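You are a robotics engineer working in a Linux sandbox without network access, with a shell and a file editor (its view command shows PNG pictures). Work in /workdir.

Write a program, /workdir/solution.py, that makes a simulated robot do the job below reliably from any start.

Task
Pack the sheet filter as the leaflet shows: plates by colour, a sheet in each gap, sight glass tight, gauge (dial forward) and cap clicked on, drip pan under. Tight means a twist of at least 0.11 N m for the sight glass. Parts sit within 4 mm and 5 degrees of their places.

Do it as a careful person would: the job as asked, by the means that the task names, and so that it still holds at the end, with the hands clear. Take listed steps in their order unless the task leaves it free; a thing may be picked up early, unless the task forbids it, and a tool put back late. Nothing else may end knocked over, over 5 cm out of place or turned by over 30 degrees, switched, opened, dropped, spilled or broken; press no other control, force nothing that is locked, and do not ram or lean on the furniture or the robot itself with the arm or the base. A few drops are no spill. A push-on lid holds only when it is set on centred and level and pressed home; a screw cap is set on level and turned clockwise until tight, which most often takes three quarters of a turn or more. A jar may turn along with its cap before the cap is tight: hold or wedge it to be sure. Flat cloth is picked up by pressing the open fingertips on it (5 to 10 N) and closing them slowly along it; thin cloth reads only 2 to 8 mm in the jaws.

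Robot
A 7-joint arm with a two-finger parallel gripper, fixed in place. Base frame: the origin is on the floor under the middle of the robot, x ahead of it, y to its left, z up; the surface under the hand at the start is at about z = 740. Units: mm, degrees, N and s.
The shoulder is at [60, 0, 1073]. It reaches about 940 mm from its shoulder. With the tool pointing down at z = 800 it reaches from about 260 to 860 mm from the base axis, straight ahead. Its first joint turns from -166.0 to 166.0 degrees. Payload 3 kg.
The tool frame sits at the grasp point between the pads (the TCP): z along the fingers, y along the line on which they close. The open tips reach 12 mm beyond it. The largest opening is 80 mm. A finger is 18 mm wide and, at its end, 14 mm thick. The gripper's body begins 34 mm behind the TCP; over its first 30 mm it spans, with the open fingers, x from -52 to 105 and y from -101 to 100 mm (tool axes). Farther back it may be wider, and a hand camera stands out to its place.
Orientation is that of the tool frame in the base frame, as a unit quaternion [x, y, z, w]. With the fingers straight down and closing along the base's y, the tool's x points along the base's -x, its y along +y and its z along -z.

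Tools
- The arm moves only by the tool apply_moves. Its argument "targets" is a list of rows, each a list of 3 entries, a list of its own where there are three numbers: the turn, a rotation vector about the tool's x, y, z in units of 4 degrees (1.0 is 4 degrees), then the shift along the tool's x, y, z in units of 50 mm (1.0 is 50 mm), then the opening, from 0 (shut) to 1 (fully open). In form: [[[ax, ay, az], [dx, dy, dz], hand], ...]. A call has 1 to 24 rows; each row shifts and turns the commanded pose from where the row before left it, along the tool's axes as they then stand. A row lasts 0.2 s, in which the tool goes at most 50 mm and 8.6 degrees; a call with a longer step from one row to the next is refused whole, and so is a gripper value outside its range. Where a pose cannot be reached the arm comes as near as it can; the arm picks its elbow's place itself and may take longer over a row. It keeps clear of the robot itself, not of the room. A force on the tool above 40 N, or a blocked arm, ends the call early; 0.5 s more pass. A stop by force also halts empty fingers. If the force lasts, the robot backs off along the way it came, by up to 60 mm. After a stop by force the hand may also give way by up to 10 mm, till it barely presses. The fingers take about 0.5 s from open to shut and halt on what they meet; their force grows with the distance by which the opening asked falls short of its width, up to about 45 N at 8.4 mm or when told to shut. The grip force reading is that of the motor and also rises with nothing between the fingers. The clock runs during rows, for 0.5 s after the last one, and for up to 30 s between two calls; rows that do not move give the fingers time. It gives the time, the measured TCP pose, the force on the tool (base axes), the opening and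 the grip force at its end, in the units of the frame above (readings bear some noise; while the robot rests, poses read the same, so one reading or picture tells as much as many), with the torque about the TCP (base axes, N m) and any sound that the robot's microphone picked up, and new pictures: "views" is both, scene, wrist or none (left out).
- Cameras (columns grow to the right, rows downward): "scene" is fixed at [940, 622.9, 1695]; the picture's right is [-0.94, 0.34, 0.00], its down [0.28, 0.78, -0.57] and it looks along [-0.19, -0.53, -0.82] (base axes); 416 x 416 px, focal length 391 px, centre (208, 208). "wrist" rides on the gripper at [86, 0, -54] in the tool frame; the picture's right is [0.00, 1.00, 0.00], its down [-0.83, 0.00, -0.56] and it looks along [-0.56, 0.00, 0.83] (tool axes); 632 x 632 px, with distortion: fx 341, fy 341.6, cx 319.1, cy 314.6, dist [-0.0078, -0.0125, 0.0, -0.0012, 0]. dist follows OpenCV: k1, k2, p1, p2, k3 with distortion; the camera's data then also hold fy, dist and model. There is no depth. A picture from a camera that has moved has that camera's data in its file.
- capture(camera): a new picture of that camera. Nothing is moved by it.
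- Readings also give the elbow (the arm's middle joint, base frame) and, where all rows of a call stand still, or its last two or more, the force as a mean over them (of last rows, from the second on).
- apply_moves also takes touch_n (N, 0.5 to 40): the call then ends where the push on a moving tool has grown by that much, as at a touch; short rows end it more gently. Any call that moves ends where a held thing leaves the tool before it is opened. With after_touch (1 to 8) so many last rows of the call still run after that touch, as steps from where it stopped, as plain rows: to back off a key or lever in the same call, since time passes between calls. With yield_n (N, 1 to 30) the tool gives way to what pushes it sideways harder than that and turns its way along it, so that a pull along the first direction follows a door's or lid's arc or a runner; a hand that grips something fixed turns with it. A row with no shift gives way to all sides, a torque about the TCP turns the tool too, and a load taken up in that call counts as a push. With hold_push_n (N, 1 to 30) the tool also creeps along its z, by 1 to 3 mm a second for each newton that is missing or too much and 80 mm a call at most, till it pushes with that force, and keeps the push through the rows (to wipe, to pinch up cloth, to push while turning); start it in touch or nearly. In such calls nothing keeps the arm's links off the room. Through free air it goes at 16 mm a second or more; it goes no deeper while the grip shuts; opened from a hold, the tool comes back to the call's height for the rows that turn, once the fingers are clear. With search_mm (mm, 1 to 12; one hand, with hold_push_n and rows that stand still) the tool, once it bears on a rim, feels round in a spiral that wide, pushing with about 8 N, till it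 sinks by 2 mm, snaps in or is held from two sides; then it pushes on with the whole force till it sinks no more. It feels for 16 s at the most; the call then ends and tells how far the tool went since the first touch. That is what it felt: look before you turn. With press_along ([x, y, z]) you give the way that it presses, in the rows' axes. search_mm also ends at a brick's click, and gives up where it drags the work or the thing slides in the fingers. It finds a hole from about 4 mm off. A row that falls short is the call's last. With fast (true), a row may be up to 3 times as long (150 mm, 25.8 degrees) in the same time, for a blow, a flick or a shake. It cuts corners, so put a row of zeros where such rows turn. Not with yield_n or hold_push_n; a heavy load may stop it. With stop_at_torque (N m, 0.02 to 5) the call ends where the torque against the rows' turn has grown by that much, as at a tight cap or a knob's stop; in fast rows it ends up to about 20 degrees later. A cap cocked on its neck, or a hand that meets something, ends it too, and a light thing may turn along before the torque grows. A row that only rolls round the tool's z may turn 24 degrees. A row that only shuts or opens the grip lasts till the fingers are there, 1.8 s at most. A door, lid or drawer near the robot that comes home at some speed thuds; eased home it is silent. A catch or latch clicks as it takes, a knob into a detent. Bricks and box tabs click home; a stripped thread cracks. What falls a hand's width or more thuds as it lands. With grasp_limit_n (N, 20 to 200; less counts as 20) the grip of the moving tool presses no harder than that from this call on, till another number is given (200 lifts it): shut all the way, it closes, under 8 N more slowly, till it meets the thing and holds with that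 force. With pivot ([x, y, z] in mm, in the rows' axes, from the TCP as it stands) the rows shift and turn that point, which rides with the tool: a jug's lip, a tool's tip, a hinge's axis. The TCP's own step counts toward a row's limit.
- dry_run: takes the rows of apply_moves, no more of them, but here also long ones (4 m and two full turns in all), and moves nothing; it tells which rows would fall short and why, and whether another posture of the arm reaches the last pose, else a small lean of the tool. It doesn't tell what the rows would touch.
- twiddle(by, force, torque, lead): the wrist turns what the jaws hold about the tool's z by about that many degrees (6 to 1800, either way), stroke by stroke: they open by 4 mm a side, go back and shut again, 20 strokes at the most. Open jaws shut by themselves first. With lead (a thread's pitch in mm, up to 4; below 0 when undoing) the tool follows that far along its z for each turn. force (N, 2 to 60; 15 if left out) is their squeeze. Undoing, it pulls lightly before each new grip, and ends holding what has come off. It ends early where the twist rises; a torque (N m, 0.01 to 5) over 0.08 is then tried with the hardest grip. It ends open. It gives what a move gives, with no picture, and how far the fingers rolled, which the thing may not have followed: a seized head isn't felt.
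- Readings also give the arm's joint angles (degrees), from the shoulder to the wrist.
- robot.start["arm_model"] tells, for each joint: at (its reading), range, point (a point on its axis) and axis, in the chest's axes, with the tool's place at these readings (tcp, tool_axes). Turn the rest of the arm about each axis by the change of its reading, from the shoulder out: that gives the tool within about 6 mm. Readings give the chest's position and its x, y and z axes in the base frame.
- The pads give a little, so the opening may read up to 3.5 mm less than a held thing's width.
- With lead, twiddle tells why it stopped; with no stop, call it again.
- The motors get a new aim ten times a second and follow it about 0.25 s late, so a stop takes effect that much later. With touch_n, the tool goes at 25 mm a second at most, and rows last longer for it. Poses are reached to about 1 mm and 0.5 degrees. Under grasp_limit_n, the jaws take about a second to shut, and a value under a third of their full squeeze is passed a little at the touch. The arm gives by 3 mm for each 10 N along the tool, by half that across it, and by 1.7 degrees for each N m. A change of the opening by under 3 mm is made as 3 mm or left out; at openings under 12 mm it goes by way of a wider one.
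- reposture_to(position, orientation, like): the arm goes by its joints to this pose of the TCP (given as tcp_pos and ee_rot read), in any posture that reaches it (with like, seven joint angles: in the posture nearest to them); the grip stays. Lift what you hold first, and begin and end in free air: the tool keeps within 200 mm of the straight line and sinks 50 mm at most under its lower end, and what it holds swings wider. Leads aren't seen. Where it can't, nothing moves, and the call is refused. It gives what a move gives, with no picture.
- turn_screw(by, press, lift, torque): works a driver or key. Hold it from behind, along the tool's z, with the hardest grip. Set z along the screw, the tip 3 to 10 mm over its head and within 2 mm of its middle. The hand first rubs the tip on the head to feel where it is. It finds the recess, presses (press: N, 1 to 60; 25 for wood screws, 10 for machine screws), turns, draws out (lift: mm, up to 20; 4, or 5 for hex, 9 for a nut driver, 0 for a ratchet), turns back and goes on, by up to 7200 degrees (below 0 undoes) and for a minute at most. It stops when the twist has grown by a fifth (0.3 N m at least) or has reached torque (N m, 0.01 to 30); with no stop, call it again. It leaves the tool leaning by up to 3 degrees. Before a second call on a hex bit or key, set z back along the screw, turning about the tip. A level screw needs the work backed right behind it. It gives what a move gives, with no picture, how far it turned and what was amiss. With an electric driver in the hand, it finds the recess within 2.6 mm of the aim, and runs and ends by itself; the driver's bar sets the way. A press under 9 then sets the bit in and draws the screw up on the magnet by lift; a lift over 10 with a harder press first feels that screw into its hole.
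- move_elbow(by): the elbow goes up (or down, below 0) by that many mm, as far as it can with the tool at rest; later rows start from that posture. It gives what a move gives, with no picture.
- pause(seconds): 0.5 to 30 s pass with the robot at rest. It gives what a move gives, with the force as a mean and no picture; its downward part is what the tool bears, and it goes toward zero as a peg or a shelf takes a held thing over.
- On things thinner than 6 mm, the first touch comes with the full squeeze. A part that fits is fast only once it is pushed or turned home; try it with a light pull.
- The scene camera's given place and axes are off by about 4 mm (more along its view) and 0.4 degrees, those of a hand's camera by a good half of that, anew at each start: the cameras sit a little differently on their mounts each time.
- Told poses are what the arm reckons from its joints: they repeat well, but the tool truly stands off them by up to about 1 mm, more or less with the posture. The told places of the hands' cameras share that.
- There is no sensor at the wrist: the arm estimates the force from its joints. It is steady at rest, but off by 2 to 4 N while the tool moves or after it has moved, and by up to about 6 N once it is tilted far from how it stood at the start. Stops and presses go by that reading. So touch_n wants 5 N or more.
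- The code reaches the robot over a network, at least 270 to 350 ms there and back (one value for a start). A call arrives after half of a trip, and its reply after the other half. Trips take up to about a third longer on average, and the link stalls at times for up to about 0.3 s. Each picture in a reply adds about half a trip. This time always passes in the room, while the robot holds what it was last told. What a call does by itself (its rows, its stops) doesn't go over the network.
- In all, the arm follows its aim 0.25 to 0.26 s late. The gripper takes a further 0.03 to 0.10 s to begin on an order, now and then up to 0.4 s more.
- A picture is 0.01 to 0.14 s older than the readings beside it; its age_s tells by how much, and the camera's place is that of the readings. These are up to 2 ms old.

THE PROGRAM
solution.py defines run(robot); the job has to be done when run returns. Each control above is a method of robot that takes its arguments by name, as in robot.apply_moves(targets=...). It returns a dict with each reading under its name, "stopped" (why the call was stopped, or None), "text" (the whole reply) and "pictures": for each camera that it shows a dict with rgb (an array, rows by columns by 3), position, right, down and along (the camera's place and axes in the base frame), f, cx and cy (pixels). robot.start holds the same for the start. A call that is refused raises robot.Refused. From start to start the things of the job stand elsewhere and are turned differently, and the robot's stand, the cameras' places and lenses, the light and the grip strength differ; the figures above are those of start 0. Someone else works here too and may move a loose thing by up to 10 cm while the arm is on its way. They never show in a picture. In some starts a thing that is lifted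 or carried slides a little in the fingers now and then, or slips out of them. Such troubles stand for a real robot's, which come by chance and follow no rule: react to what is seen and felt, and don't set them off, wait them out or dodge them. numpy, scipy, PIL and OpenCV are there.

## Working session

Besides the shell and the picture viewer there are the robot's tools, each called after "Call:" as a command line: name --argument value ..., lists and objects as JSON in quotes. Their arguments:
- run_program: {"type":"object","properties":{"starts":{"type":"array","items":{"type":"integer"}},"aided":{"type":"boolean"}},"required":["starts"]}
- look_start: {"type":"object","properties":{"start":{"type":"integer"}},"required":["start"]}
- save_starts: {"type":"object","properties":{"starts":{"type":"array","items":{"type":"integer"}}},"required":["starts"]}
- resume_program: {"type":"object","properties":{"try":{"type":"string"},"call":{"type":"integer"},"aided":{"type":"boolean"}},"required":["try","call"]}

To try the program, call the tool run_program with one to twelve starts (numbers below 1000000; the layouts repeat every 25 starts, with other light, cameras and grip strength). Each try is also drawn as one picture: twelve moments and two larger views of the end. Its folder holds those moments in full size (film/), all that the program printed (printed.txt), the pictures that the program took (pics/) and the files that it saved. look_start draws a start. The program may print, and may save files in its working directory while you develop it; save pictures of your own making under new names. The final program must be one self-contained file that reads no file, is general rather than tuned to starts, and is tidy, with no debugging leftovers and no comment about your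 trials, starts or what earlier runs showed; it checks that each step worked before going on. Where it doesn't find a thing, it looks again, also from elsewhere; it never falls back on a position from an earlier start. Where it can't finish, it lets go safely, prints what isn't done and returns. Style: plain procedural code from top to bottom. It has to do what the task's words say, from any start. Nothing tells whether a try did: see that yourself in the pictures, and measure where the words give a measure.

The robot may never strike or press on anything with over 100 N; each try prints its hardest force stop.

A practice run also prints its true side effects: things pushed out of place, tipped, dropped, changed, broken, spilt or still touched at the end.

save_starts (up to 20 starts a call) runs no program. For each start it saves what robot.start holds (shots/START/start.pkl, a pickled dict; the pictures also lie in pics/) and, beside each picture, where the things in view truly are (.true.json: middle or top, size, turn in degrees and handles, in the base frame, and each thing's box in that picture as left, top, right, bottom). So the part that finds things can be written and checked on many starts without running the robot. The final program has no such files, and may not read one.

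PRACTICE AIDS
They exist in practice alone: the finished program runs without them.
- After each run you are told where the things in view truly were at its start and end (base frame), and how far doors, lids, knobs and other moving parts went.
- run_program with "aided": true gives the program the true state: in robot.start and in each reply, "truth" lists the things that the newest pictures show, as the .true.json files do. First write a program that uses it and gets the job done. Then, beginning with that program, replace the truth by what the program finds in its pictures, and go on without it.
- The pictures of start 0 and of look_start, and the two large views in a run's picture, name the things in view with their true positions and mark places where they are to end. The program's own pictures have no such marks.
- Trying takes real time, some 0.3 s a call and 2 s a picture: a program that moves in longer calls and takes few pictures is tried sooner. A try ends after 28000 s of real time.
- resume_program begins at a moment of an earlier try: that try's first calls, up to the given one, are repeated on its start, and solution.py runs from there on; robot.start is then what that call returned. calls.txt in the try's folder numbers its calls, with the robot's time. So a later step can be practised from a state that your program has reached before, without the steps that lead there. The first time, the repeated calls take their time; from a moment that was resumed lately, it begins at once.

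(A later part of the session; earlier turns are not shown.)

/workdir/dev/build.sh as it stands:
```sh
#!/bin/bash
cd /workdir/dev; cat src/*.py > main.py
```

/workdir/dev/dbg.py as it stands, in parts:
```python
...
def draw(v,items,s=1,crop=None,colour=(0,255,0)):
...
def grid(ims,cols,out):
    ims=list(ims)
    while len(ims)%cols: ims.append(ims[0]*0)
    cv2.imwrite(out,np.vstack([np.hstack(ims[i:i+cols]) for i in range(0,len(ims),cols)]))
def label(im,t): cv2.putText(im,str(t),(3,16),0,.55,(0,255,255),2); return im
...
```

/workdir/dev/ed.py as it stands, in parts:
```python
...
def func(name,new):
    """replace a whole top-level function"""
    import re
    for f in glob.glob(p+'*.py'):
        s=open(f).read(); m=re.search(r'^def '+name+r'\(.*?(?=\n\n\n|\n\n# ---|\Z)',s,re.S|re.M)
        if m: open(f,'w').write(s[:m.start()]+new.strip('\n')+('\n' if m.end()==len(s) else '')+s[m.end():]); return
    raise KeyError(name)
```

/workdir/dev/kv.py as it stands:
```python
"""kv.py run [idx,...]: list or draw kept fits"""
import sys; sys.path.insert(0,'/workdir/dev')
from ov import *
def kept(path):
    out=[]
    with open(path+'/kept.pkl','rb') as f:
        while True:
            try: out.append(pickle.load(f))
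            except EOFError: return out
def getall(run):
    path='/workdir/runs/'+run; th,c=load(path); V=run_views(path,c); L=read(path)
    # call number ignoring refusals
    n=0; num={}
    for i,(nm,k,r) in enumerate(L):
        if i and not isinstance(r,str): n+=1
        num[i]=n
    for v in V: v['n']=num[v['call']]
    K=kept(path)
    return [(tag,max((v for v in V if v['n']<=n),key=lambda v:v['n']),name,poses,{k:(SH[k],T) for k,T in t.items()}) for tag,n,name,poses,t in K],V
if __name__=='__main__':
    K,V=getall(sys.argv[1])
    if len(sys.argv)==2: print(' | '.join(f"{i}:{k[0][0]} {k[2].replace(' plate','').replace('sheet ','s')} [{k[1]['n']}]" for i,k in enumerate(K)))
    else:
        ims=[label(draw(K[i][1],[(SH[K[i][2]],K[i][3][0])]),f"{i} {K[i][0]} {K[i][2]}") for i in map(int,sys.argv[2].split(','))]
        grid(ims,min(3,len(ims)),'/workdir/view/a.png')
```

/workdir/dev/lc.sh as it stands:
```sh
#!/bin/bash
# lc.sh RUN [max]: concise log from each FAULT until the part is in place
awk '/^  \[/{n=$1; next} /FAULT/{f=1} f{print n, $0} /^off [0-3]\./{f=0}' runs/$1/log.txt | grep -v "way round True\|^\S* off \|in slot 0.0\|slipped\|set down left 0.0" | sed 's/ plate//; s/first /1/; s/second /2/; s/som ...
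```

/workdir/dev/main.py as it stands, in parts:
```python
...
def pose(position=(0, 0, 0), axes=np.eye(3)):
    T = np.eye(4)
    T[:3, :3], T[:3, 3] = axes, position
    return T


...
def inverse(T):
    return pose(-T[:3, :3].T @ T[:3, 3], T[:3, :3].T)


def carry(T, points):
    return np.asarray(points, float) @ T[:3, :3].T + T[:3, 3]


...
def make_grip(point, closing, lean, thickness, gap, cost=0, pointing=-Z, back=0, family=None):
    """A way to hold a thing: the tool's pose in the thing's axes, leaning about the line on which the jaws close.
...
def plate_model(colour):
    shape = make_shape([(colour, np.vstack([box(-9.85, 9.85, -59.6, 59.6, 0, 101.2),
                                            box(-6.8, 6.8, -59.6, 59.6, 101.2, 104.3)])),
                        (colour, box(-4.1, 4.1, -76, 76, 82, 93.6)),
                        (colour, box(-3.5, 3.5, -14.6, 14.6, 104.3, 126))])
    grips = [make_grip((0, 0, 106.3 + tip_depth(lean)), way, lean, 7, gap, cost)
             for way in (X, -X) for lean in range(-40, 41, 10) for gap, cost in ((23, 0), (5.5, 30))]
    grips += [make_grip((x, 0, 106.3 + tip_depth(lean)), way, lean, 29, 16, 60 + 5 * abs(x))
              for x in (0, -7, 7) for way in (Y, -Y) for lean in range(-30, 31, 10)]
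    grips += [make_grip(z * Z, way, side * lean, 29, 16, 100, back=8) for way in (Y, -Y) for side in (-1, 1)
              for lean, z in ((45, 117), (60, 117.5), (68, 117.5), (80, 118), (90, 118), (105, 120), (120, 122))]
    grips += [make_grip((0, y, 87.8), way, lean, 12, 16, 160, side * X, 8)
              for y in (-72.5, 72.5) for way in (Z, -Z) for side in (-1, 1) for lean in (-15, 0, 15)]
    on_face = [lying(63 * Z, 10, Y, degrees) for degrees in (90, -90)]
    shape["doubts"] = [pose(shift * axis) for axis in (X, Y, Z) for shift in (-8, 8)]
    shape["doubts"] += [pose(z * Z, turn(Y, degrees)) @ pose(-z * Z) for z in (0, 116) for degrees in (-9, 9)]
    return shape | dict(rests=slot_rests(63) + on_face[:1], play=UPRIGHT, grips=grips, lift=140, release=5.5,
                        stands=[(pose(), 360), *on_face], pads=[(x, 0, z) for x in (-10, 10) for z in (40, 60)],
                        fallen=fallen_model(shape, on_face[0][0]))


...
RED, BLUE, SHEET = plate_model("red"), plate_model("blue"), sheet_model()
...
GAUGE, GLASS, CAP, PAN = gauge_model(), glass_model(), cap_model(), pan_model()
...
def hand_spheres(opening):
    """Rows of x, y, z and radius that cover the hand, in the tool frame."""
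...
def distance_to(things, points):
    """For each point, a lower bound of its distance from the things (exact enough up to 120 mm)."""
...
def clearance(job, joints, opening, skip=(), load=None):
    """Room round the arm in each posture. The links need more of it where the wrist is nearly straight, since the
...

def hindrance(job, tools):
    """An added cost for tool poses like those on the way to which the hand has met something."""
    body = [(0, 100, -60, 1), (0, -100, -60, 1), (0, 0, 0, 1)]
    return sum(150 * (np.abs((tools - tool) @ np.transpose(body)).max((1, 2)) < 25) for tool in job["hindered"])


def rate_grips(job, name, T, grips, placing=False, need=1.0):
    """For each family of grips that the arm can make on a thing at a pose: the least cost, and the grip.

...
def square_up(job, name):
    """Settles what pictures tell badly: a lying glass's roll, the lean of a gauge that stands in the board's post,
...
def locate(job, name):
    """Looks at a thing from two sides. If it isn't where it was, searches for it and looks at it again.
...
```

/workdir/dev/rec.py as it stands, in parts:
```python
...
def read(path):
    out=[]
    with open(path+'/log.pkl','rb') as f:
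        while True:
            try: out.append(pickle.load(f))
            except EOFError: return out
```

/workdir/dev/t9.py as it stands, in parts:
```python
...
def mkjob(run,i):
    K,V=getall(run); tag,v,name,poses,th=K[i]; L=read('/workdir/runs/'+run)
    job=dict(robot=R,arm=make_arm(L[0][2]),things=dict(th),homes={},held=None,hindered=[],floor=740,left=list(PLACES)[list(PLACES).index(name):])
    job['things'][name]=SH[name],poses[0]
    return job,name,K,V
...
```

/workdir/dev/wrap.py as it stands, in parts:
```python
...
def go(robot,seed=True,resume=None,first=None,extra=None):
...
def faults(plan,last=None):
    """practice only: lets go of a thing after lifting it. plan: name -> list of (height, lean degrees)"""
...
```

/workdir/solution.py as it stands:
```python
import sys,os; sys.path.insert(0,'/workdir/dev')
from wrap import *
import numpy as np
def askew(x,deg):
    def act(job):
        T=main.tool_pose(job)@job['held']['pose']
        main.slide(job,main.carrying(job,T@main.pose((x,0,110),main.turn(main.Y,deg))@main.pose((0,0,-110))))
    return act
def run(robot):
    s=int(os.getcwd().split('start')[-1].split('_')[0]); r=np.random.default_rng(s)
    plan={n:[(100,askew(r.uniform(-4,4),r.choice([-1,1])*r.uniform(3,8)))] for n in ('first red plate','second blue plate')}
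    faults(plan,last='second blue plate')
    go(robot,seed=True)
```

Call:
run_program --starts '[1227,1230,1232,1234,1237,1243,1246,1249]'

```text
start 1227: the program ran to its end; ended at 327 s after 155 calls; force stops 0; side effects: none; picture: runs/067_start1227/film.png
truly, at the start (base frame, mm): inlet plate middle [793.0, 357.0, 813.0], turned -90.0 degrees; outlet plate middle [794.0, 257.0, 813.0], turned -90.0 degrees; inlet plate middle [793.0, 307.0, 813.0], turned -90.0 degrees; outlet plate middle [794.0, 207.0, 813.0], turned -90.0 degrees; filter sheet middle [496.0, 279.0, 810.0], turned -98.0 degrees; filter sheet middle [491.0, 242.0, 810.0], turned -98.0 degrees; filter sheet middle [486.0, 204.0, 810.0], turned -98.0 degrees; filter sheet middle [481.0, 166.0, 810.0], turned -98.0 degrees; filter sheet middle [476.0, 129.0, 810.0], turned -98.0 degrees; drip pan middle [636.0, -99.0, 755.0], turned -95.0 degrees; pressure gauge middle [607.0, -215.0, 790.0], turned -108.0 degrees; sight glass middle [701.0, -240.0, 764.0], turned -13.0 degrees; vent cap middle [747.0, -261.0, 757.0], turned -108.0 degrees; sheet holder middle [486.0, 204.0, 757.0], turned -98.0 degrees
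truly, at the end (base frame, mm): inlet plate middle [661.0, 103.0, 843.0], turned -90.0 degrees; outlet plate middle [659.0, 78.0, 843.0], turned -90.0 degrees; inlet plate middle [661.0, 51.0, 843.0], turned -90.0 degrees; outlet plate middle [660.0, 26.0, 843.0], turned -90.0 degrees; filter sheet middle [496.0, 279.0, 810.0], turned -98.0 degrees; filter sheet middle [491.0, 242.0, 810.0], turned -98.0 degrees; filter sheet middle [486.0, 204.0, 810.0], turned -98.0 degrees; filter sheet middle [481.0, 166.0, 810.0], turned -98.0 degrees; filter sheet middle [476.0, 129.0, 810.0], turned -98.0 degrees; drip pan middle [636.0, -99.0, 755.0], turned -95.0 degrees; pressure gauge middle [607.0, -215.0, 790.0], turned -108.0 degrees; sight glass middle [701.0, -240.0, 764.0], turned -13.0 degrees; vent cap middle [747.0, -261.0, 757.0], turned -108.0 degrees
Stopped: practice ends. Not done: second blue plate, sheet 1, sheet 2, sheet 3, sheet 4, sheet 5, gauge, sight glass, cap, drip pan.
276 s 168 MB

start 1230: the program ran to its end; ended at 522 s after 242 calls; force stops 0; side effects: none; picture: runs/067_start1230/film.png
truly, at the start (base frame, mm): inlet plate middle [216.0, -402.0, 813.0], turned 36.0 degrees; outlet plate middle [296.0, -343.0, 813.0], turned 36.0 degrees; inlet plate middle [256.0, -372.0, 813.0], turned 36.0 degrees; outlet plate middle [337.0, -313.0, 813.0], turned 36.0 degrees; filter sheet middle [479.0, -595.0, 810.0], turned 55.0 degrees; filter sheet middle [501.0, -564.0, 810.0], turned 55.0 degrees; filter sheet middle [523.0, -533.0, 810.0], turned 55.0 degrees; filter sheet middle [545.0, -502.0, 810.0], turned 55.0 degrees; filter sheet middle [566.0, -471.0, 810.0], turned 55.0 degrees; drip pan middle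 [754.0, -224.0, 755.0], turned 18.0 degrees; pressure gauge middle [885.0, -96.0, 790.0], turned 40.0 degrees; sight glass middle [836.0, -37.0, 787.0], turned 40.0 degrees; vent cap middle [790.0, 16.0, 757.0], turned 40.0 degrees; plate holder middle [276.0, -358.0, 753.0], turned 36.0 degrees
truly, at the end (base frame, mm): inlet plate middle [521.0, -313.0, 843.0], turned 45.0 degrees; outlet plate middle [539.0, -296.0, 843.0], turned 45.0 degrees; inlet plate middle [557.0, -276.0, 843.0], turned 45.0 degrees; outlet plate middle [575.0, -258.0, 843.0], turned 45.0 degrees; filter sheet middle [479.0, -595.0, 810.0], turned 55.0 degrees; filter sheet middle [501.0, -564.0, 810.0], turned 55.0 degrees; filter sheet middle [523.0, -533.0, 810.0], turned 55.0 degrees; filter sheet middle [545.0, -502.0, 810.0], turned 55.0 degrees; filter sheet middle [566.0, -471.0, 810.0], turned 55.0 degrees; drip pan middle [754.0, -224.0, 755.0], turned 18.0 degrees; pressure gauge middle [885.0, -96.0, 790.0], turned 40.0 degrees; sight glass middle [836.0, -37.0, 787.0], turned 40.0 degrees; vent cap middle [790.0, 16.0, 757.0], turned 40.0 degrees
Stopped: practice ends. Not done: second blue plate, sheet 1, sheet 2, sheet 3, sheet 4, sheet 5, gauge, sight glass, cap, drip pan.
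406 s 168 MB

start 1232: the program ran to its end; ended at 272 s after 134 calls; force stops 0; side effects: none; picture: runs/067_start1232/film.png
truly, at the start (base frame, mm): inlet plate middle [296.0, -417.0, 813.0], turned 65.0 degrees; outlet plate middle [338.0, -326.0, 813.0], turned 65.0 degrees; inlet plate middle [317.0, -371.0, 813.0], turned 65.0 degrees; outlet plate middle [359.0, -280.0, 813.0], turned 65.0 degrees; filter sheet middle [474.0, -573.0, 810.0], turned 61.0 degrees; filter sheet middle [493.0, -540.0, 810.0], turned 61.0 degrees; filter sheet middle [511.0, -507.0, 810.0], turned 61.0 degrees; filter sheet middle [530.0, -473.0, 810.0], turned 61.0 degrees; filter sheet middle [548.0, -440.0, 810.0], turned 61.0 degrees; drip pan middle [795.0, -160.0, 755.0], turned 54.0 degrees; pressure gauge middle [950.0, -144.0, 790.0], turned 32.0 degrees; sight glass middle [904.0, -98.0, 763.0], turned -148.0 degrees; vent cap middle [872.0, -19.0, 757.0], turned 32.0 degrees; leaflet middle [532.0, 17.0, 873.0], turned 51.0 degrees
truly, at the end (base frame, mm): inlet plate middle [557.0, -278.0, 843.0], turned 45.0 degrees; outlet plate middle [574.0, -260.0, 843.0], turned 45.0 degrees; inlet plate middle [591.0, -243.0, 843.0], turned 45.0 degrees; outlet plate middle [610.0, -224.0, 843.0], turned -135.0 degrees; filter sheet middle [474.0, -573.0, 810.0], turned 61.0 degrees; filter sheet middle [493.0, -540.0, 810.0], turned 61.0 degrees; filter sheet middle [511.0, -507.0, 810.0], turned 61.0 degrees; filter sheet middle [530.0, -473.0, 810.0], turned 61.0 degrees; filter sheet middle [548.0, -440.0, 810.0], turned 61.0 degrees; drip pan middle [795.0, -160.0, 755.0], turned 54.0 degrees; pressure gauge middle [950.0,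 -144.0, 790.0], turned 32.0 degrees; sight glass middle [904.0, -98.0, 763.0], turned -148.0 degrees; vent cap middle [872.0, -19.0, 757.0], turned 32.0 degrees; leaflet middle [532.0, 17.0, 873.0], turned 51.0 degrees
Stopped: practice ends. Not done: second blue plate, sheet 1, sheet 2, sheet 3, sheet 4, sheet 5, gauge, sight glass, cap, drip pan.
250 s 167 MB

start 1234: the program ran to its end; ended at 390 s after 190 calls; force stops 0; side effects: none; picture: runs/067_start1234/film.png
truly, at the start (base frame, mm): inlet plate middle [733.0, 412.0, 813.0], turned -69.0 degrees; outlet plate middle [769.0, 319.0, 813.0], turned -69.0 degrees; inlet plate middle [751.0, 366.0, 813.0], turned -69.0 degrees; outlet plate middle [787.0, 272.0, 813.0], turned -69.0 degrees; filter sheet middle [501.0, 315.0, 810.0], turned -83.0 degrees; filter sheet middle [506.0, 277.0, 810.0], turned -83.0 degrees; filter sheet middle [510.0, 239.0, 810.0], turned -83.0 degrees; filter sheet middle [515.0, 202.0, 810.0], turned -83.0 degrees; filter sheet middle [519.0, 164.0, 810.0], turned -83.0 degrees; drip pan middle [619.0, -124.0, 755.0], turned 73.0 degrees; pressure gauge middle [594.0, -254.0, 752.0], turned -17.0 degrees; sight glass middle [713.0, -286.0, 776.0], turned -79.0 degrees; sheet holder middle [510.0, 239.0, 757.0], turned -83.0 degrees
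truly, at the end (base frame, mm): inlet plate middle [660.0, 103.0, 843.0], turned -90.0 degrees; outlet plate middle [660.0, 78.0, 843.0], turned -90.0 degrees; inlet plate middle [660.0, 53.0, 843.0], turned -90.0 degrees; outlet plate middle [660.0, 26.0, 843.0], turned -90.0 degrees; filter sheet middle [501.0, 315.0, 810.0], turned -83.0 degrees; filter sheet middle [506.0, 277.0, 810.0], turned -83.0 degrees; filter sheet middle [510.0, 239.0, 810.0], turned -83.0 degrees; filter sheet middle [515.0, 202.0, 810.0], turned -83.0 degrees; filter sheet middle [519.0, 164.0, 810.0], turned -83.0 degrees; drip pan middle [619.0, -124.0, 755.0], turned 73.0 degrees; pressure gauge middle [594.0, -254.0, 752.0], turned -17.0 degrees; sight glass middle [713.0, -286.0, 776.0], turned -79.0 degrees; vent cap middle [736.0, -282.0, 757.0], turned -79.0 degrees
Stopped: practice ends. Not done: second blue plate, sheet 1, sheet 2, sheet 3, sheet 4, sheet 5, gauge, sight glass, cap, drip pan.
326 s 214 MB

start 1237: the program ran to its end; ended at 427 s after 198 calls; force stops 0; side effects: none; picture: runs/067_start1237/film.png
truly, at the start (base frame, mm): inlet plate middle [90.0, -528.0, 813.0], turned 27.0 degrees; outlet plate middle [179.0, -483.0, 813.0], turned 27.0 degrees; inlet plate middle [135.0, -506.0, 813.0], turned 27.0 degrees; outlet plate middle [224.0, -461.0, 813.0], turned 27.0 degrees; filter sheet middle [377.0, -729.0, 810.0], turned 34.0 degrees; filter sheet middle [408.0, -707.0, 810.0], turned 34.0 degrees; filter sheet middle [440.0, -686.0, 810.0], turned 34.0 degrees; filter sheet middle [472.0, -665.0, 810.0], turned 34.0 degrees; filter sheet middle [503.0, -644.0, 810.0], turned 34.0 degrees; drip pan middle [609.0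, -314.0, 755.0], turned -92.0 degrees; pressure gauge middle [861.0, -277.0, 790.0], turned 62.0 degrees; sight glass middle [792.0, -241.0, 787.0], turned 62.0 degrees; vent cap middle [730.0, -209.0, 757.0], turned 62.0 degrees; plate holder middle [157.0, -494.0, 753.0], turned 27.0 degrees; leaflet middle [474.0, -126.0, 873.0], turned 47.0 degrees
truly, at the end (base frame, mm): inlet plate middle [450.0, -455.0, 843.0], turned 45.0 degrees; outlet plate middle [467.0, -436.0, 843.0], turned 45.0 degrees; inlet plate middle [487.0, -418.0, 843.0], turned 45.0 degrees; outlet plate middle [504.0, -400.0, 843.0], turned 45.0 degrees; filter sheet middle [377.0, -729.0, 810.0], turned 34.0 degrees; filter sheet middle [408.0, -707.0, 810.0], turned 34.0 degrees; filter sheet middle [440.0, -686.0, 810.0], turned 34.0 degrees; filter sheet middle [472.0, -665.0, 810.0], turned 34.0 degrees; filter sheet middle [503.0, -644.0, 810.0], turned 34.0 degrees; drip pan middle [609.0, -314.0, 755.0], turned -92.0 degrees; pressure gauge middle [861.0, -277.0, 790.0], turned 62.0 degrees; sight glass middle [792.0, -241.0, 787.0], turned 62.0 degrees; vent cap middle [730.0, -209.0, 757.0], turned 62.0 degrees; plate holder middle [157.0, -494.0, 753.0], turned 27.0 degrees
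Stopped: practice ends. Not done: second blue plate, sheet 1, sheet 2, sheet 3, sheet 4, sheet 5, gauge, sight glass, cap, drip pan.
352 s 169 MB

start 1243: the program ran to its end; ended at 277 s after 134 calls; force stops 0; side effects: none; picture: runs/067_start1243/film.png
truly, at the start (base frame, mm): inlet plate middle [115.0, -517.0, 813.0], turned 41.0 degrees; outlet plate middle [190.0, -452.0, 813.0], turned 41.0 degrees; inlet plate middle [152.0, -484.0, 813.0], turned 41.0 degrees; outlet plate middle [228.0, -419.0, 813.0], turned 41.0 degrees; filter sheet middle [381.0, -603.0, 810.0], turned 25.0 degrees; filter sheet middle [415.0, -588.0, 810.0], turned 25.0 degrees; filter sheet middle [450.0, -572.0, 810.0], turned 25.0 degrees; filter sheet middle [484.0, -556.0, 810.0], turned 25.0 degrees; filter sheet middle [519.0, -540.0, 810.0], turned 25.0 degrees; drip pan middle [628.0, -243.0, 755.0], turned 73.0 degrees; pressure gauge middle [775.0, -116.0, 759.0], turned -95.0 degrees; sight glass middle [722.0, -104.0, 787.0], turned 59.0 degrees; vent cap middle [643.0, -62.0, 757.0], turned -173.0 degrees; plate holder middle [171.0, -468.0, 753.0], turned 41.0 degrees
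truly, at the end (base frame, mm): inlet plate middle [450.0, -383.0, 843.0], turned 45.0 degrees; outlet plate middle [468.0, -366.0, 843.0], turned 45.0 degrees; inlet plate middle [487.0, -347.0, 843.0], turned 45.0 degrees; outlet plate middle [505.0, -329.0, 843.0], turned 45.0 degrees; filter sheet middle [381.0, -603.0, 810.0], turned 25.0 degrees; filter sheet middle [415.0, -588.0, 810.0], turned 25.0 degrees; filter sheet middle [450.0, -572.0, 810.0], turned 25.0 degrees; filter sheet middle [484.0, -556.0, 810.0], turned 25.0 degrees; filter sheet middle [519.0, -540.0, 810.0], turned 25.0 degrees; drip pan middle [628.0, -243.0, 755.0], turned 73.0 degrees; pressure gauge middle [775.0, -116.0, 759.0], turned -95.0 degrees; sight glass middle [722.0, -104.0, 787.0], turned 59.0 degrees; vent cap middle [643.0, -62.0, 757.0], turned -173.0 degrees
Stopped: practice ends. Not done: second blue plate, sheet 1, sheet 2, sheet 3, sheet 4, sheet 5, gauge, sight glass, cap, drip pan.
234 s 166 MB

start 1246: the program ran to its end; ended at 1498 s after 637 calls; force stops 0; side effects: none; picture: runs/067_start1246/film.png
truly, at the start (base frame, mm): inlet plate middle [485.0, -268.0, 813.0], turned 99.0 degrees; outlet plate middle [469.0, -169.0, 813.0], turned 99.0 degrees; inlet plate middle [477.0, -219.0, 813.0], turned 99.0 degrees; outlet plate middle [460.0, -120.0, 813.0], turned 99.0 degrees; filter sheet middle [708.0, -300.0, 810.0], turned 106.0 degrees; filter sheet middle [697.0, -264.0, 810.0], turned 106.0 degrees; filter sheet middle [687.0, -227.0, 810.0], turned 106.0 degrees; filter sheet middle [677.0, -190.0, 810.0], turned 106.0 degrees; filter sheet middle [666.0, -154.0, 810.0], turned 106.0 degrees; drip pan middle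 [716.0, 242.0, 755.0], turned 104.0 degrees; pressure gauge middle [744.0, 382.0, 790.0], turned 88.0 degrees; sight glass middle [654.0, 398.0, 764.0], turned -16.0 degrees; vent cap middle [591.0, 403.0, 757.0], turned -30.0 degrees; leaflet middle [344.0, 283.0, 873.0], turned 90.0 degrees
truly, at the end (base frame, mm): inlet plate middle [591.0, -3.0, 843.0], turned 90.0 degrees; outlet plate middle [590.0, 22.0, 843.0], turned 90.0 degrees; inlet plate middle [590.0, 47.0, 843.0], turned 90.0 degrees; outlet plate middle [398.0, -11.0, 750.0], turned -83.0 degrees; filter sheet middle [708.0, -300.0, 810.0], turned 106.0 degrees; filter sheet middle [697.0, -264.0, 810.0], turned 106.0 degrees; filter sheet middle [687.0, -227.0, 810.0], turned 106.0 degrees; filter sheet middle [677.0, -190.0, 810.0], turned 106.0 degrees; filter sheet middle [666.0, -154.0, 810.0], turned 106.0 degrees; drip pan middle [716.0, 242.0, 755.0], turned 104.0 degrees; pressure gauge middle [744.0, 382.0, 790.0], turned 88.0 degrees; sight glass middle [654.0, 398.0, 764.0], turned -16.0 degrees; vent cap middle [591.0, 403.0, 757.0], turned -30.0 degrees; leaflet middle [344.0, 283.0, 873.0], turned 90.0 degrees
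Stopped: something is in the fingers' way to the second blue plate. Not done: second blue plate, sheet 1, sheet 2, sheet 3, sheet 4, sheet 5, gauge, sight glass, cap, drip pan.
1034 s 169 MB

start 1249: the program ran to its end; ended at 330 s after 156 calls; force stops 0; side effects: none; picture: runs/067_start1249/film.png
truly, at the start (base frame, mm): inlet plate middle [450.0, -124.0, 813.0], turned 114.0 degrees; outlet plate middle [409.0, -33.0, 813.0], turned 114.0 degrees; inlet plate middle [430.0, -78.0, 813.0], turned 114.0 degrees; outlet plate middle [389.0, 13.0, 813.0], turned 114.0 degrees; filter sheet middle [644.0, -106.0, 810.0], turned 107.0 degrees; filter sheet middle [633.0, -69.0, 810.0], turned 107.0 degrees; filter sheet middle [622.0, -33.0, 810.0], turned 107.0 degrees; filter sheet middle [611.0, 4.0, 810.0], turned 107.0 degrees; filter sheet middle [600.0, 40.0, 810.0], turned 107.0 degrees; drip pan middle [622.0, 471.0, 755.0], turned 98.0 degrees; pressure gauge middle [682.0, 593.0, 790.0], turned 79.0 degrees; sight glass middle [593.0, 599.0, 764.0], turned 110.0 degrees; vent cap middle [538.0, 622.0, 757.0], turned 79.0 degrees; leaflet middle [341.0, 509.0, 873.0], turned 89.0 degrees
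truly, at the end (base frame, mm): inlet plate middle [540.0, 198.0, 843.0], turned 90.0 degrees; outlet plate middle [540.0, 221.0, 843.0], turned 90.0 degrees; inlet plate middle [541.0, 249.0, 843.0], turned 90.0 degrees; outlet plate middle [541.0, 274.0, 843.0], turned -90.0 degrees; filter sheet middle [644.0, -106.0, 810.0], turned 107.0 degrees; filter sheet middle [633.0, -69.0, 810.0], turned 107.0 degrees; filter sheet middle [622.0, -33.0, 810.0], turned 107.0 degrees; filter sheet middle [611.0, 4.0, 810.0], turned 107.0 degrees; filter sheet middle [600.0, 40.0, 810.0], turned 107.0 degrees; drip pan middle [622.0, 471.0, 755.0], turned 98.0 degrees; pressure gauge middle [682.0, 593.0, 790.0], turned 79.0 degrees; sight glass middle [593.0, 599.0, 764.0], turned 110.0 degrees; vent cap middle [538.0, 622.0, 757.0], turned 79.0 degrees; leaflet middle [341.0, 509.0, 873.0], turned 89.0 degrees
Stopped: practice ends. Not done: second blue plate, sheet 1, sheet 2, sheet 3, sheet 4, sheet 5, gauge, sight glass, cap, drip pan.
289 s 170 MB
```

```bash
cd /workdir; head -3 solution.py; for s in 1246; do echo "=== $s"; sh dev/lc.sh 067_start$s 400 | awk '/FAULT 2blue/{f=1} f' | head -44; done; for s in 1227 1230 1232 1234 1237 1243 1249; do echo "== $s: $(grep -c FAULT runs/067_start$s/log.txt) faults; $(grep 'TROUBLE' runs/067_start$s/log.txt | grep -v 'slipped\|practice' | sed 's/TROUBLE //' | sort | uniq -c | tr '\n' ';') drags $(grep -c 'room: drag' runs/067_start$s/log.txt) tilts $(grep -E '^(first|second) .* plate [01]\.' runs/067_start$s/log.txt | awk '{print $NF}' | tr '\n' ' ')"; done
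```

```text
import sys,os; sys.path.insert(0,'/workdir/dev')
from wrap import *
import numpy as np
=== 1246
[147] FAULT 2blue 100
[149] took 2blue lean 0 drop 0 o30
[158] confirm2 2blue moved [7.3 8.9] colour 0.00 0.24 [-168.1 118.1 250.8] yaw 12.6 tilt 4.8
[160] 2blue 0.70 [-147.3 148.9 34.9] yaw -167.8 tilt 105.9
[164] confirm2 2blue moved [2.5 0.5] colour 0.92 0.86 [-147.2 149.1 37.3] yaw -167.7 tilt 106.4
[164] plan 2blue: direct inf best inf of 1 here 0 there 56
[164] room: drag ['2blue'] [10. 17. 0.] lean 15
[179] confirm2 2blue moved [27.2 15.2] colour 0.93 0.87 [-133. 166.1 12.2] yaw 3.1 tilt 91.8
[179] plan 2blue: direct inf best inf of 1 here 0 there 56
[179] room: drag ['2blue'] [10. 17. 0.] lean 15
[197] confirm2 2blue moved [4.5 1.8] colour 0.91 0.89 [-123.3 182.4 8.9] yaw 83.5 tilt 90.2
[197] plan 2blue: direct inf best 522 of 229 here 1 there 56
[204] confirm1 2blue moved [2.4 0.7] colour 0.95 0.67 [-123. 184.4 9.9] yaw 82.8 tilt 90.2
[208] TROUBLE BLOCKED the 2blue
[218] confirm2 2blue moved [3.6 0.9] colour 0.91 0.88 [-121.7 182.2 8.6] yaw 128.5 tilt 89.6
[218] plan 2blue: direct inf best 674 of 229 here 1 there 56
[225] confirm1 2blue moved [2.3 0.8] colour 0.94 0.79 [-121.8 184.1 9.1] yaw -52.4 tilt 89.6
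[229] TROUBLE BLOCKED the 2blue
[239] confirm2 2blue moved [4.6 0.9] colour 0.90 0.90 [-118.3 182.1 8.3] yaw -35.2 tilt 89.4
[239] plan 2blue: direct inf best 826 of 229 here 1 there 56
[246] confirm1 2blue moved [2.5 1. ] colour 0.94 0.74 [-119. 184. 9.1] yaw -36.2 tilt 89.4
[250] TROUBLE BLOCKED the 2blue
[260] confirm2 2blue moved [3.1 0.9] colour 0.89 0.92 [-117.4 182.3 8.4] yaw -18.3 tilt 89.2
[260] plan 2blue: direct inf best 977 of 229 here 1 there 56
[267] confirm1 2blue moved [2.5 0.9] colour 0.94 0.73 [-118.1 183.9 8.6] yaw -19.2 tilt 89.2
[271] TROUBLE BLOCKED the 2blue
[281] confirm2 2blue moved [3.7 0.8] colour 0.89 0.92 [-115.6 182.5 7.9] yaw -38.4 tilt 89.4
[281] plan 2blue: direct inf best 1124 of 229 here 1 there 56
[288] confirm1 2blue moved [2.9 1.1] colour 0.92 0.72 [-116.6 184.7 8.9] yaw -39.5 tilt 89.4
[292] TROUBLE BLOCKED the 2blue
[302] confirm2 2blue moved [3.6 1.1] colour 0.89 0.91 [-114.5 182.6 8.6] yaw -87.8 tilt 90.1
[302] plan 2blue: direct inf best 1273 of 229 here 1 there 56
[309] confirm1 2blue moved [2.4 0.9] colour 0.92 0.72 [-114.3 184.9 9.9] yaw -88.6 tilt 90.1
[313] TROUBLE BLOCKED the 2blue
[323] confirm2 2blue moved [3.9 0.9] colour 0.88 0.90 [-113.2 182. 8.4] yaw -52.8 tilt 89.6
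[323] plan 2blue: direct inf best 1427 of 229 here 1 there 56
[330] confirm1 2blue moved [2.5 1. ] colour 0.93 0.73 [-113.9 184.1 9.4] yaw -53.8 tilt 89.6
[334] TROUBLE BLOCKED the 2blue
[344] confirm2 2blue moved [3.9 0.9] colour 0.89 0.90 [-110.7 182.5 9.2] yaw -40.2 tilt 89.6
[344] plan 2blue: direct inf best 1578 of 229 here 1 there 56
[351] confirm1 2blue moved [1.5 0.5] colour 0.91 0.76 [-110.9 183.5 9.1] yaw -40.7 tilt 89.6
[355] TROUBLE BLOCKED the 2blue
[365] confirm2 2blue moved [2. 0.7] colour 0.89 0.89 [-109.3 182.8 9.4] yaw -119.1 tilt 90.2
[365] plan 2blue: direct inf best 1728 of 229 here 1 there 56
== 1227: 2 faults;  drags 0 tilts 20.6 44.1 
== 1230: 2 faults;       1 there is no way to hold the second blue plate; drags 4 tilts 27.9 109.9 
== 1232: 2 faults;  drags 0 tilts 0.4 90.9 
== 1234: 2 faults;  drags 0 tilts 28.8 88.4 88.7 
== 1237: 2 faults;       1 the second red plate is not where it was; drags 1 tilts 21.4 89.3 
== 1243: 2 faults;  drags 0 tilts 28.7 0.3 
== 1249: 2 faults;  drags 0 tilts 28.5 93.6 
```

```bash
cd /workdir; sed -n '/\[203\]/,/\[210\]/p' runs/067_start1246/log.txt | cut -c1-190 | head -12; cat > dev/t10.py <<'E'
import sys; sys.path.insert(0,'/workdir/dev')
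from t9 import *
K,V=getall('067_start1246'); i=[k for k,x in enumerate(K) if x[1]['n']==197][0]
job,name,K,V=mkjob('067_start1246',i); square_up(job,name); T=job['things'][name][1]
for fam,(c,g) in rate_grips(job,name,T,BLUE['grips']).items(): print(c,g['pose'].round(2),g['lean'],g['opening'])
L=read('/workdir/runs/067_start1246'); n=0
for j,(nm,k,r) in enumerate(L):
    if j and not isinstance(r,str):
        n+=1
        if 205<=n<=208:
            tool=pose(r['tcp_pos'],Rotation.from_quat(r['ee_rot']).as_matrix()); print(n,(inverse(T)@tool)[:3,3].round(1),r['ft_force'],r['wrist_torque'],str(r['stopped'])[:60])
            q=np.array([r['joint angles']])
            print('   ',{o:round(float(clearance(job|dict(things={o:job['things'][o]}),q,45)[0]),1) for o in ('filter','leaflet','plate holder',name)})
ims=[label(draw(K[k][1],[(SH[name],K[k][3][0]),job['things']['leaflet']]),f"{k}") for k in (i,i+1)]
grid(ims,2,'/workdir/view/a.png')
E
python3 dev/t10.py
```

```text
  [203] 446.9 repos n0  [391.4, 3.4, 800.9] F [-1.4, 0.4, -0.2] w 45.0 0.1 q [-4, 9, -2, 157, 56, 36, -158]
  [204] capture wrist
confirm1 second blue plate moved [2.4 0.7] colour 0.95 0.67 [-123.   184.4    9.9] yaw 82.8 tilt 90.2
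  [205] 448.6 apply n1  [388.9, 13.6, 781.7] F [-1.2, 2.5, -0.5] w 45.0 0.1 q [-4, 12, 0, 156, 63, 34, -162]
  [206] 450.6 apply n4 {'touch_n': 8} [388.0, 23.7, 764.6] F [-2.2, 2.0, -1.3] w 45.0 0.0 q [-6, 16, 4, 155, 67, 31, -165] stopped in row 4: the force on the tool changed by as much as was a
  [207] 451.7 apply n1  [387.9, 22.2, 768.1] F [-1.7, 1.1, -2.6] w 45.0 0.1 q [-6, 15, 4, 156, 66, 31, -164]
  [208] 453.2 apply n2 {'touch_n': 8} [387.7, 24.6, 764.1] F [0.1, 1.0, -1.3] w 45.0 0.1 q [-6, 16, 4, 155, 67, 31, -165] stopped in row 2: the force on the tool changed by as much as was as
TROUBLE something is in the fingers' way to the second blue plate
  [209] 455.3 apply n4 {'touch_n': 15} [365.1, 24.5, 786.5] F [-1.1, 2.2, -2.3] w 45.0 0.1 q [-6, 9, 4, 161, 66, 32, -163]
  [210] 456.8 apply n2  [365.2, 24.5, 786.4] F [-1.1, 2.3, -2.2] w 80.0 0.1 q [-6, 9, 4, 161, 65, 32, -163] mean force: [-1.12, 2.16, -2.32]
109.89367631518199 [[ -0.5   -0.    -0.87   6.93]
 [  0.    -1.     0.     0.  ]
 [ -0.87  -0.     0.5  118.  ]
 [  0.     0.     0.     1.  ]] 120 45
205 [ 31.   -0.8 103.5] [-1.2, 2.5, -0.5] [-0.31, -0.28, 0.0] None
    {'filter': 7.4, 'leaflet': 27.2, 'plate holder': 6.3, 'second blue plate': 7.2}
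206 [ 13.9  -0.4 113.7] [-2.2, 2.0, -1.3] [-0.04, -0.35, -0.14] stopped in row 4: the force on the tool changed by as much a
    {'filter': 8.2, 'leaflet': 10.1, 'plate holder': 0.3, 'second blue plate': -6.9}
207 [ 17.4  -0.7 112.2] [-1.7, 1.1, -2.6] [-0.07, -0.1, -0.2] None
    {'filter': 8.1, 'leaflet': 13.8, 'plate holder': 0.7, 'second blue plate': -3.4}
208 [ 13.5  -0.6 114.6] [0.1, 1.0, -1.3] [0.08, -0.06, -0.18] stopped in row 2: the force on the tool changed by as much a
    {'filter': 8.3, 'leaflet': 9.5, 'plate holder': 1.1, 'second blue plate': -7.2}
```

View /workdir/view/a.png

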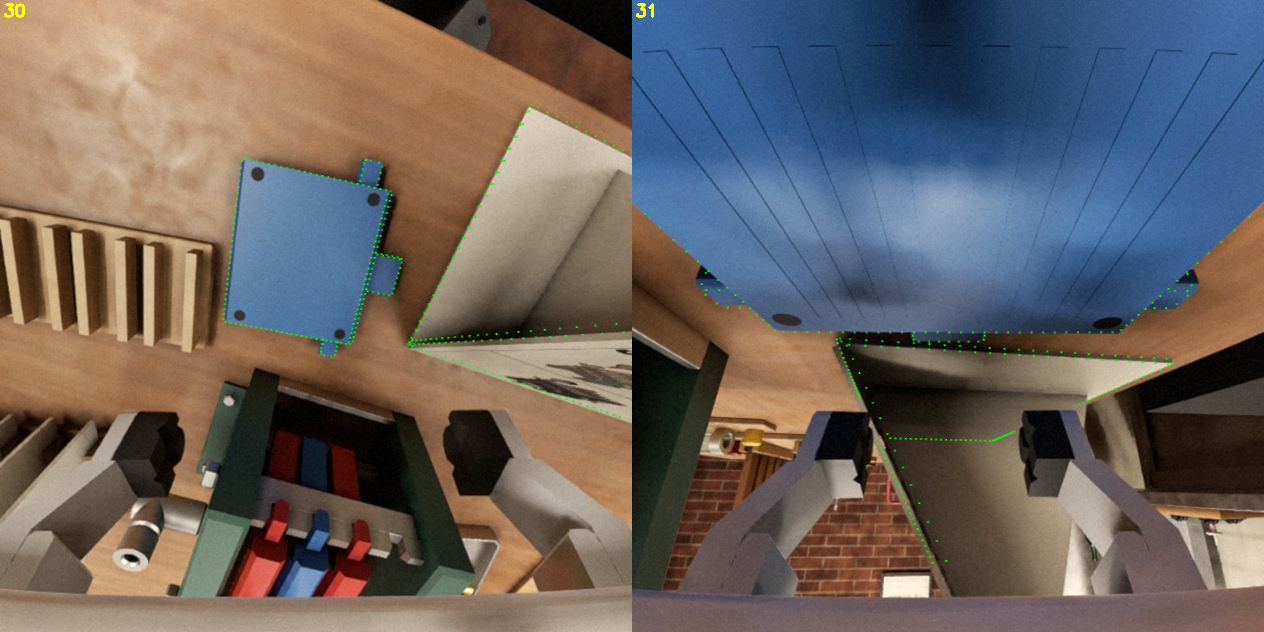

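```bash
cd /workdir; cat > dev/e4.py <<'E'
import sys; sys.path.insert(0,'/workdir/dev'); from ed import *
sub('''    grips += [make_grip(z * Z, way, side * lean, 29, 16, 100, back=8) for way in (Y, -Y) for side in (-1, 1)
              for lean, z in ((45, 117), (60, 117.5), (68, 117.5), (80, 118), (90, 118), (105, 120), (120, 122))]
''','''    grips += [make_grip(max(117.5, 106 + abs(lean) / 7.5) * Z, way, lean, 29, 16, 100, back=8) for way in (Y, -Y)
              for lean in (-105, -90, -80, -68, -60, -45, 45, 60, 68, 80, 90, 105, 120)]
''')
func('hindrance','''
def hindrance(job, tools):
    """An added cost for tool poses like those on the way to which the hand has met something. After three such
    meetings a pose is ruled out."""
    body = [(0, 100, -60, 1), (0, -100, -60, 1), (0, 0, 0, 1)]
    count = sum(np.abs((tools - tool) @ np.transpose(body)).max((1, 2)) < 25 for tool in job["hindered"])
    return np.where(count < 3, 150 * count, np.inf)
''')
E
python3 dev/e4.py && sh dev/build.sh; python3 - <<'E'
import sys; sys.path.insert(0,'/workdir/dev')
from main import *
# clearance of the hand from the plate itself, for each plate grip
for g in RED['grips']:
    h=hand_spheres(g['opening']); d=(distance_to([(RED,pose())],carry(g['pose'],h[:,:3]))-h[:,3]).min()
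    if d<1.5: print(g['pose'][:3,3].round(1),g['lean'],g['opening'],round(d,1))
E
cat > solution.py <<'E'
import sys; sys.path.insert(0,'/workdir/dev')
from wrap import *
NAME='second blue plate'
def run(robot):
    faults({},last=NAME); go(robot,resume=('067_start1246',197),first=NAME,extra=lambda job: (job.update(left=job['left'][3:]), main.locate(job,NAME)))
E
```

```text
(no output)
```

Call:
resume_program --try "067_start1246" --call 197

```text
start 1246: the program ran to its end; ended at 1043 s after 195 calls; force stops 0; side effects: none; picture: runs/068_start1246/film.png
truly, at the start (base frame, mm): inlet plate middle [485.0, -268.0, 813.0], turned 99.0 degrees; outlet plate middle [469.0, -169.0, 813.0], turned 99.0 degrees; inlet plate middle [477.0, -219.0, 813.0], turned 99.0 degrees; outlet plate middle [460.0, -120.0, 813.0], turned 99.0 degrees; filter sheet middle [708.0, -300.0, 810.0], turned 106.0 degrees; filter sheet middle [697.0, -264.0, 810.0], turned 106.0 degrees; filter sheet middle [687.0, -227.0, 810.0], turned 106.0 degrees; filter sheet middle [677.0, -190.0, 810.0], turned 106.0 degrees; filter sheet middle [666.0, -154.0, 810.0], turned 106.0 degrees; drip pan middle [716.0, 242.0, 755.0], turned 104.0 degrees; pressure gauge middle [744.0, 382.0, 790.0], turned 88.0 degrees; sight glass middle [654.0, 398.0, 764.0], turned -16.0 degrees; vent cap middle [591.0, 403.0, 757.0], turned -30.0 degrees; leaflet middle [344.0, 283.0, 873.0], turned 90.0 degrees
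truly, at the end (base frame, mm): inlet plate middle [591.0, -3.0, 843.0], turned 90.0 degrees; outlet plate middle [590.0, 22.0, 843.0], turned 90.0 degrees; inlet plate middle [590.0, 47.0, 843.0], turned 90.0 degrees; outlet plate middle [420.0, -16.0, 750.0], turned -81.0 degrees; filter sheet middle [708.0, -300.0, 810.0], turned 106.0 degrees; filter sheet middle [697.0, -264.0, 810.0], turned 106.0 degrees; filter sheet middle [687.0, -227.0, 810.0], turned 106.0 degrees; filter sheet middle [677.0, -190.0, 810.0], turned 106.0 degrees; filter sheet middle [666.0, -154.0, 810.0], turned 106.0 degrees; drip pan middle [716.0, 242.0, 755.0], turned 104.0 degrees; pressure gauge middle [744.0, 382.0, 790.0], turned 88.0 degrees; sight glass middle [654.0, 398.0, 764.0], turned -16.0 degrees; vent cap middle [591.0, 403.0, 757.0], turned -30.0 degrees; leaflet middle [344.0, 283.0, 873.0], turned 90.0 degrees
Stopped: there is no way to hold the second blue plate. Not done: second blue plate, sheet 1, sheet 2, sheet 3, sheet 4, sheet 5, gauge, sight glass, cap, drip pan.
488 s 212 MB
```

```bash
cd /workdir; python3 - <<'E'
import sys; sys.path.insert(0,'/workdir/dev')
from main import *
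for n,S in dict(sheet=SHEET,gauge=GAUGE,glass=GLASS,cap=CAP).items():
    bad={}
    for g in S['grips']:
        h=hand_spheres(g['opening']); d=(distance_to([(S,pose())],carry(g['pose'],h[:,:3]))-h[:,3]).min()
        if d<0: bad.setdefault((g['lean'],g['opening']),[]).append(round(float(d),1))
    print(n,len(S['grips']),{k:(len(v),min(v)) for k,v in bad.items()})
E
r=$(ls -d runs/068*|head -1); echo $r; awk '/^  \[/{n=$1; next} {print n, $0}' $r/log.txt | grep -v "way round\|^\S* off " | cut -c1-120 | head -40
```

```text
sheet 216 {(40, 24): (2, -0.6), (40, 13): (2, -0.6)}
gauge 1600 {(140, 64): (16, -0.7)}
glass 648 {}
cap 360 {}
runs/068_start1246
[5] confirm2 second blue plate moved [5. 2.] colour 0.83 0.89 [-123.2  182.2    8.4] yaw 90.1 tilt 90.1
[5] plan second blue plate: direct inf best inf of 1 here 0 there 56
[5] room: drag ['second blue plate'] [ 35. -20.   0.] lean 15
[19] confirm2 second blue plate moved [2.7 0.9] colour 0.83 0.89 [-88.8 162.3   8.6] yaw -27.0 tilt 89.4
[19] plan second blue plate: direct inf best inf of 1 here 0 there 56
[19] room: drag ['second blue plate'] [-17.  10.   0.] lean 15
[33] confirm2 second blue plate moved [2.5 0.5] colour 0.81 0.90 [-105.3  171.6    8.4] yaw -8.8 tilt 89.0
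[33] plan second blue plate: direct inf best inf of 1 here 0 there 56
[33] room: drag ['second blue plate'] [-17. -10.   0.] lean 15
[47] confirm2 second blue plate moved [0.9 0.6] colour 0.82 0.85 [-123.   161.7    9.4] yaw -15.5 tilt 89.6
[47] plan second blue plate: direct inf best inf of 1 here 0 there 56
[47] room: drag ['second blue plate'] [10. 17.  0.] lean 15
[65] confirm2 second blue plate moved [1.8 0.6] colour 0.81 0.87 [-113.   178.     8.3] yaw -6.4 tilt 89.1
[65] plan second blue plate: direct inf best inf of 1 here 0 there 56
[65] room: drag ['second blue plate'] [  0. -20.   0.] lean 15
[79] confirm2 second blue plate moved [2.  0.7] colour 0.80 0.92 [-113.1  158.7    8.3] yaw -51.3 tilt 89.6
[79] plan second blue plate: direct inf best inf of 1 here 0 there 56
[79] TROUBLE there is no way to hold the second blue plate
[85] confirm2 second blue plate moved [2.2 0.3] colour 0.82 0.90 [-113.1  158.7    8.3] yaw -32.8 tilt 89.4
[85] plan second blue plate: direct inf best inf of 1 here 0 there 56
[85] TROUBLE there is no way to hold the second blue plate
[91] confirm2 second blue plate moved [1.  0.9] colour 0.81 0.91 [-113.1  158.7    9.5] yaw 45.9 tilt 89.8
[91] plan second blue plate: direct inf best inf of 1 here 0 there 56
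[91] TROUBLE there is no way to hold the second blue plate
[97] confirm2 second blue plate moved [1.5 0.7] colour 0.82 0.90 [-113.1  158.7    8.5] yaw -22.5 tilt 89.3
[97] plan second blue plate: direct inf best inf of 1 here 0 there 56
[97] TROUBLE there is no way to hold the second blue plate
[103] confirm2 second blue plate moved [1.7 0.3] colour 0.81 0.88 [-113.2  158.8    8.6] yaw -4.6 tilt 89.1
[103] plan second blue plate: direct inf best inf of 1 here 0 there 56
[103] TROUBLE there is no way to hold the second blue plate
[109] confirm2 second blue plate moved [1.3 0.5] colour 0.80 0.91 [-113.   158.7    8.8] yaw -31.4 tilt 89.6
[109] plan second blue plate: direct inf best inf of 1 here 0 there 56
[109] TROUBLE there is no way to hold the second blue plate
[115] confirm2 second blue plate moved [0.8 0.5] colour 0.81 0.90 [-113.2  158.7    9.5] yaw -42.6 tilt 89.9
[115] plan second blue plate: direct inf best inf of 1 here 0 there 56
[115] TROUBLE there is no way to hold the second blue plate
[121] confirm2 second blue plate moved [1.6 0.7] colour 0.81 0.90 [-113.1  158.8    8.4] yaw -25.2 tilt 89.3
[121] TROUBLE again: there is no way to hold the second blue plate
[122] plan second blue plate: direct inf best inf of 1 here 0 there 56
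[122] TROUBLE there is no way to hold the second blue plate
```

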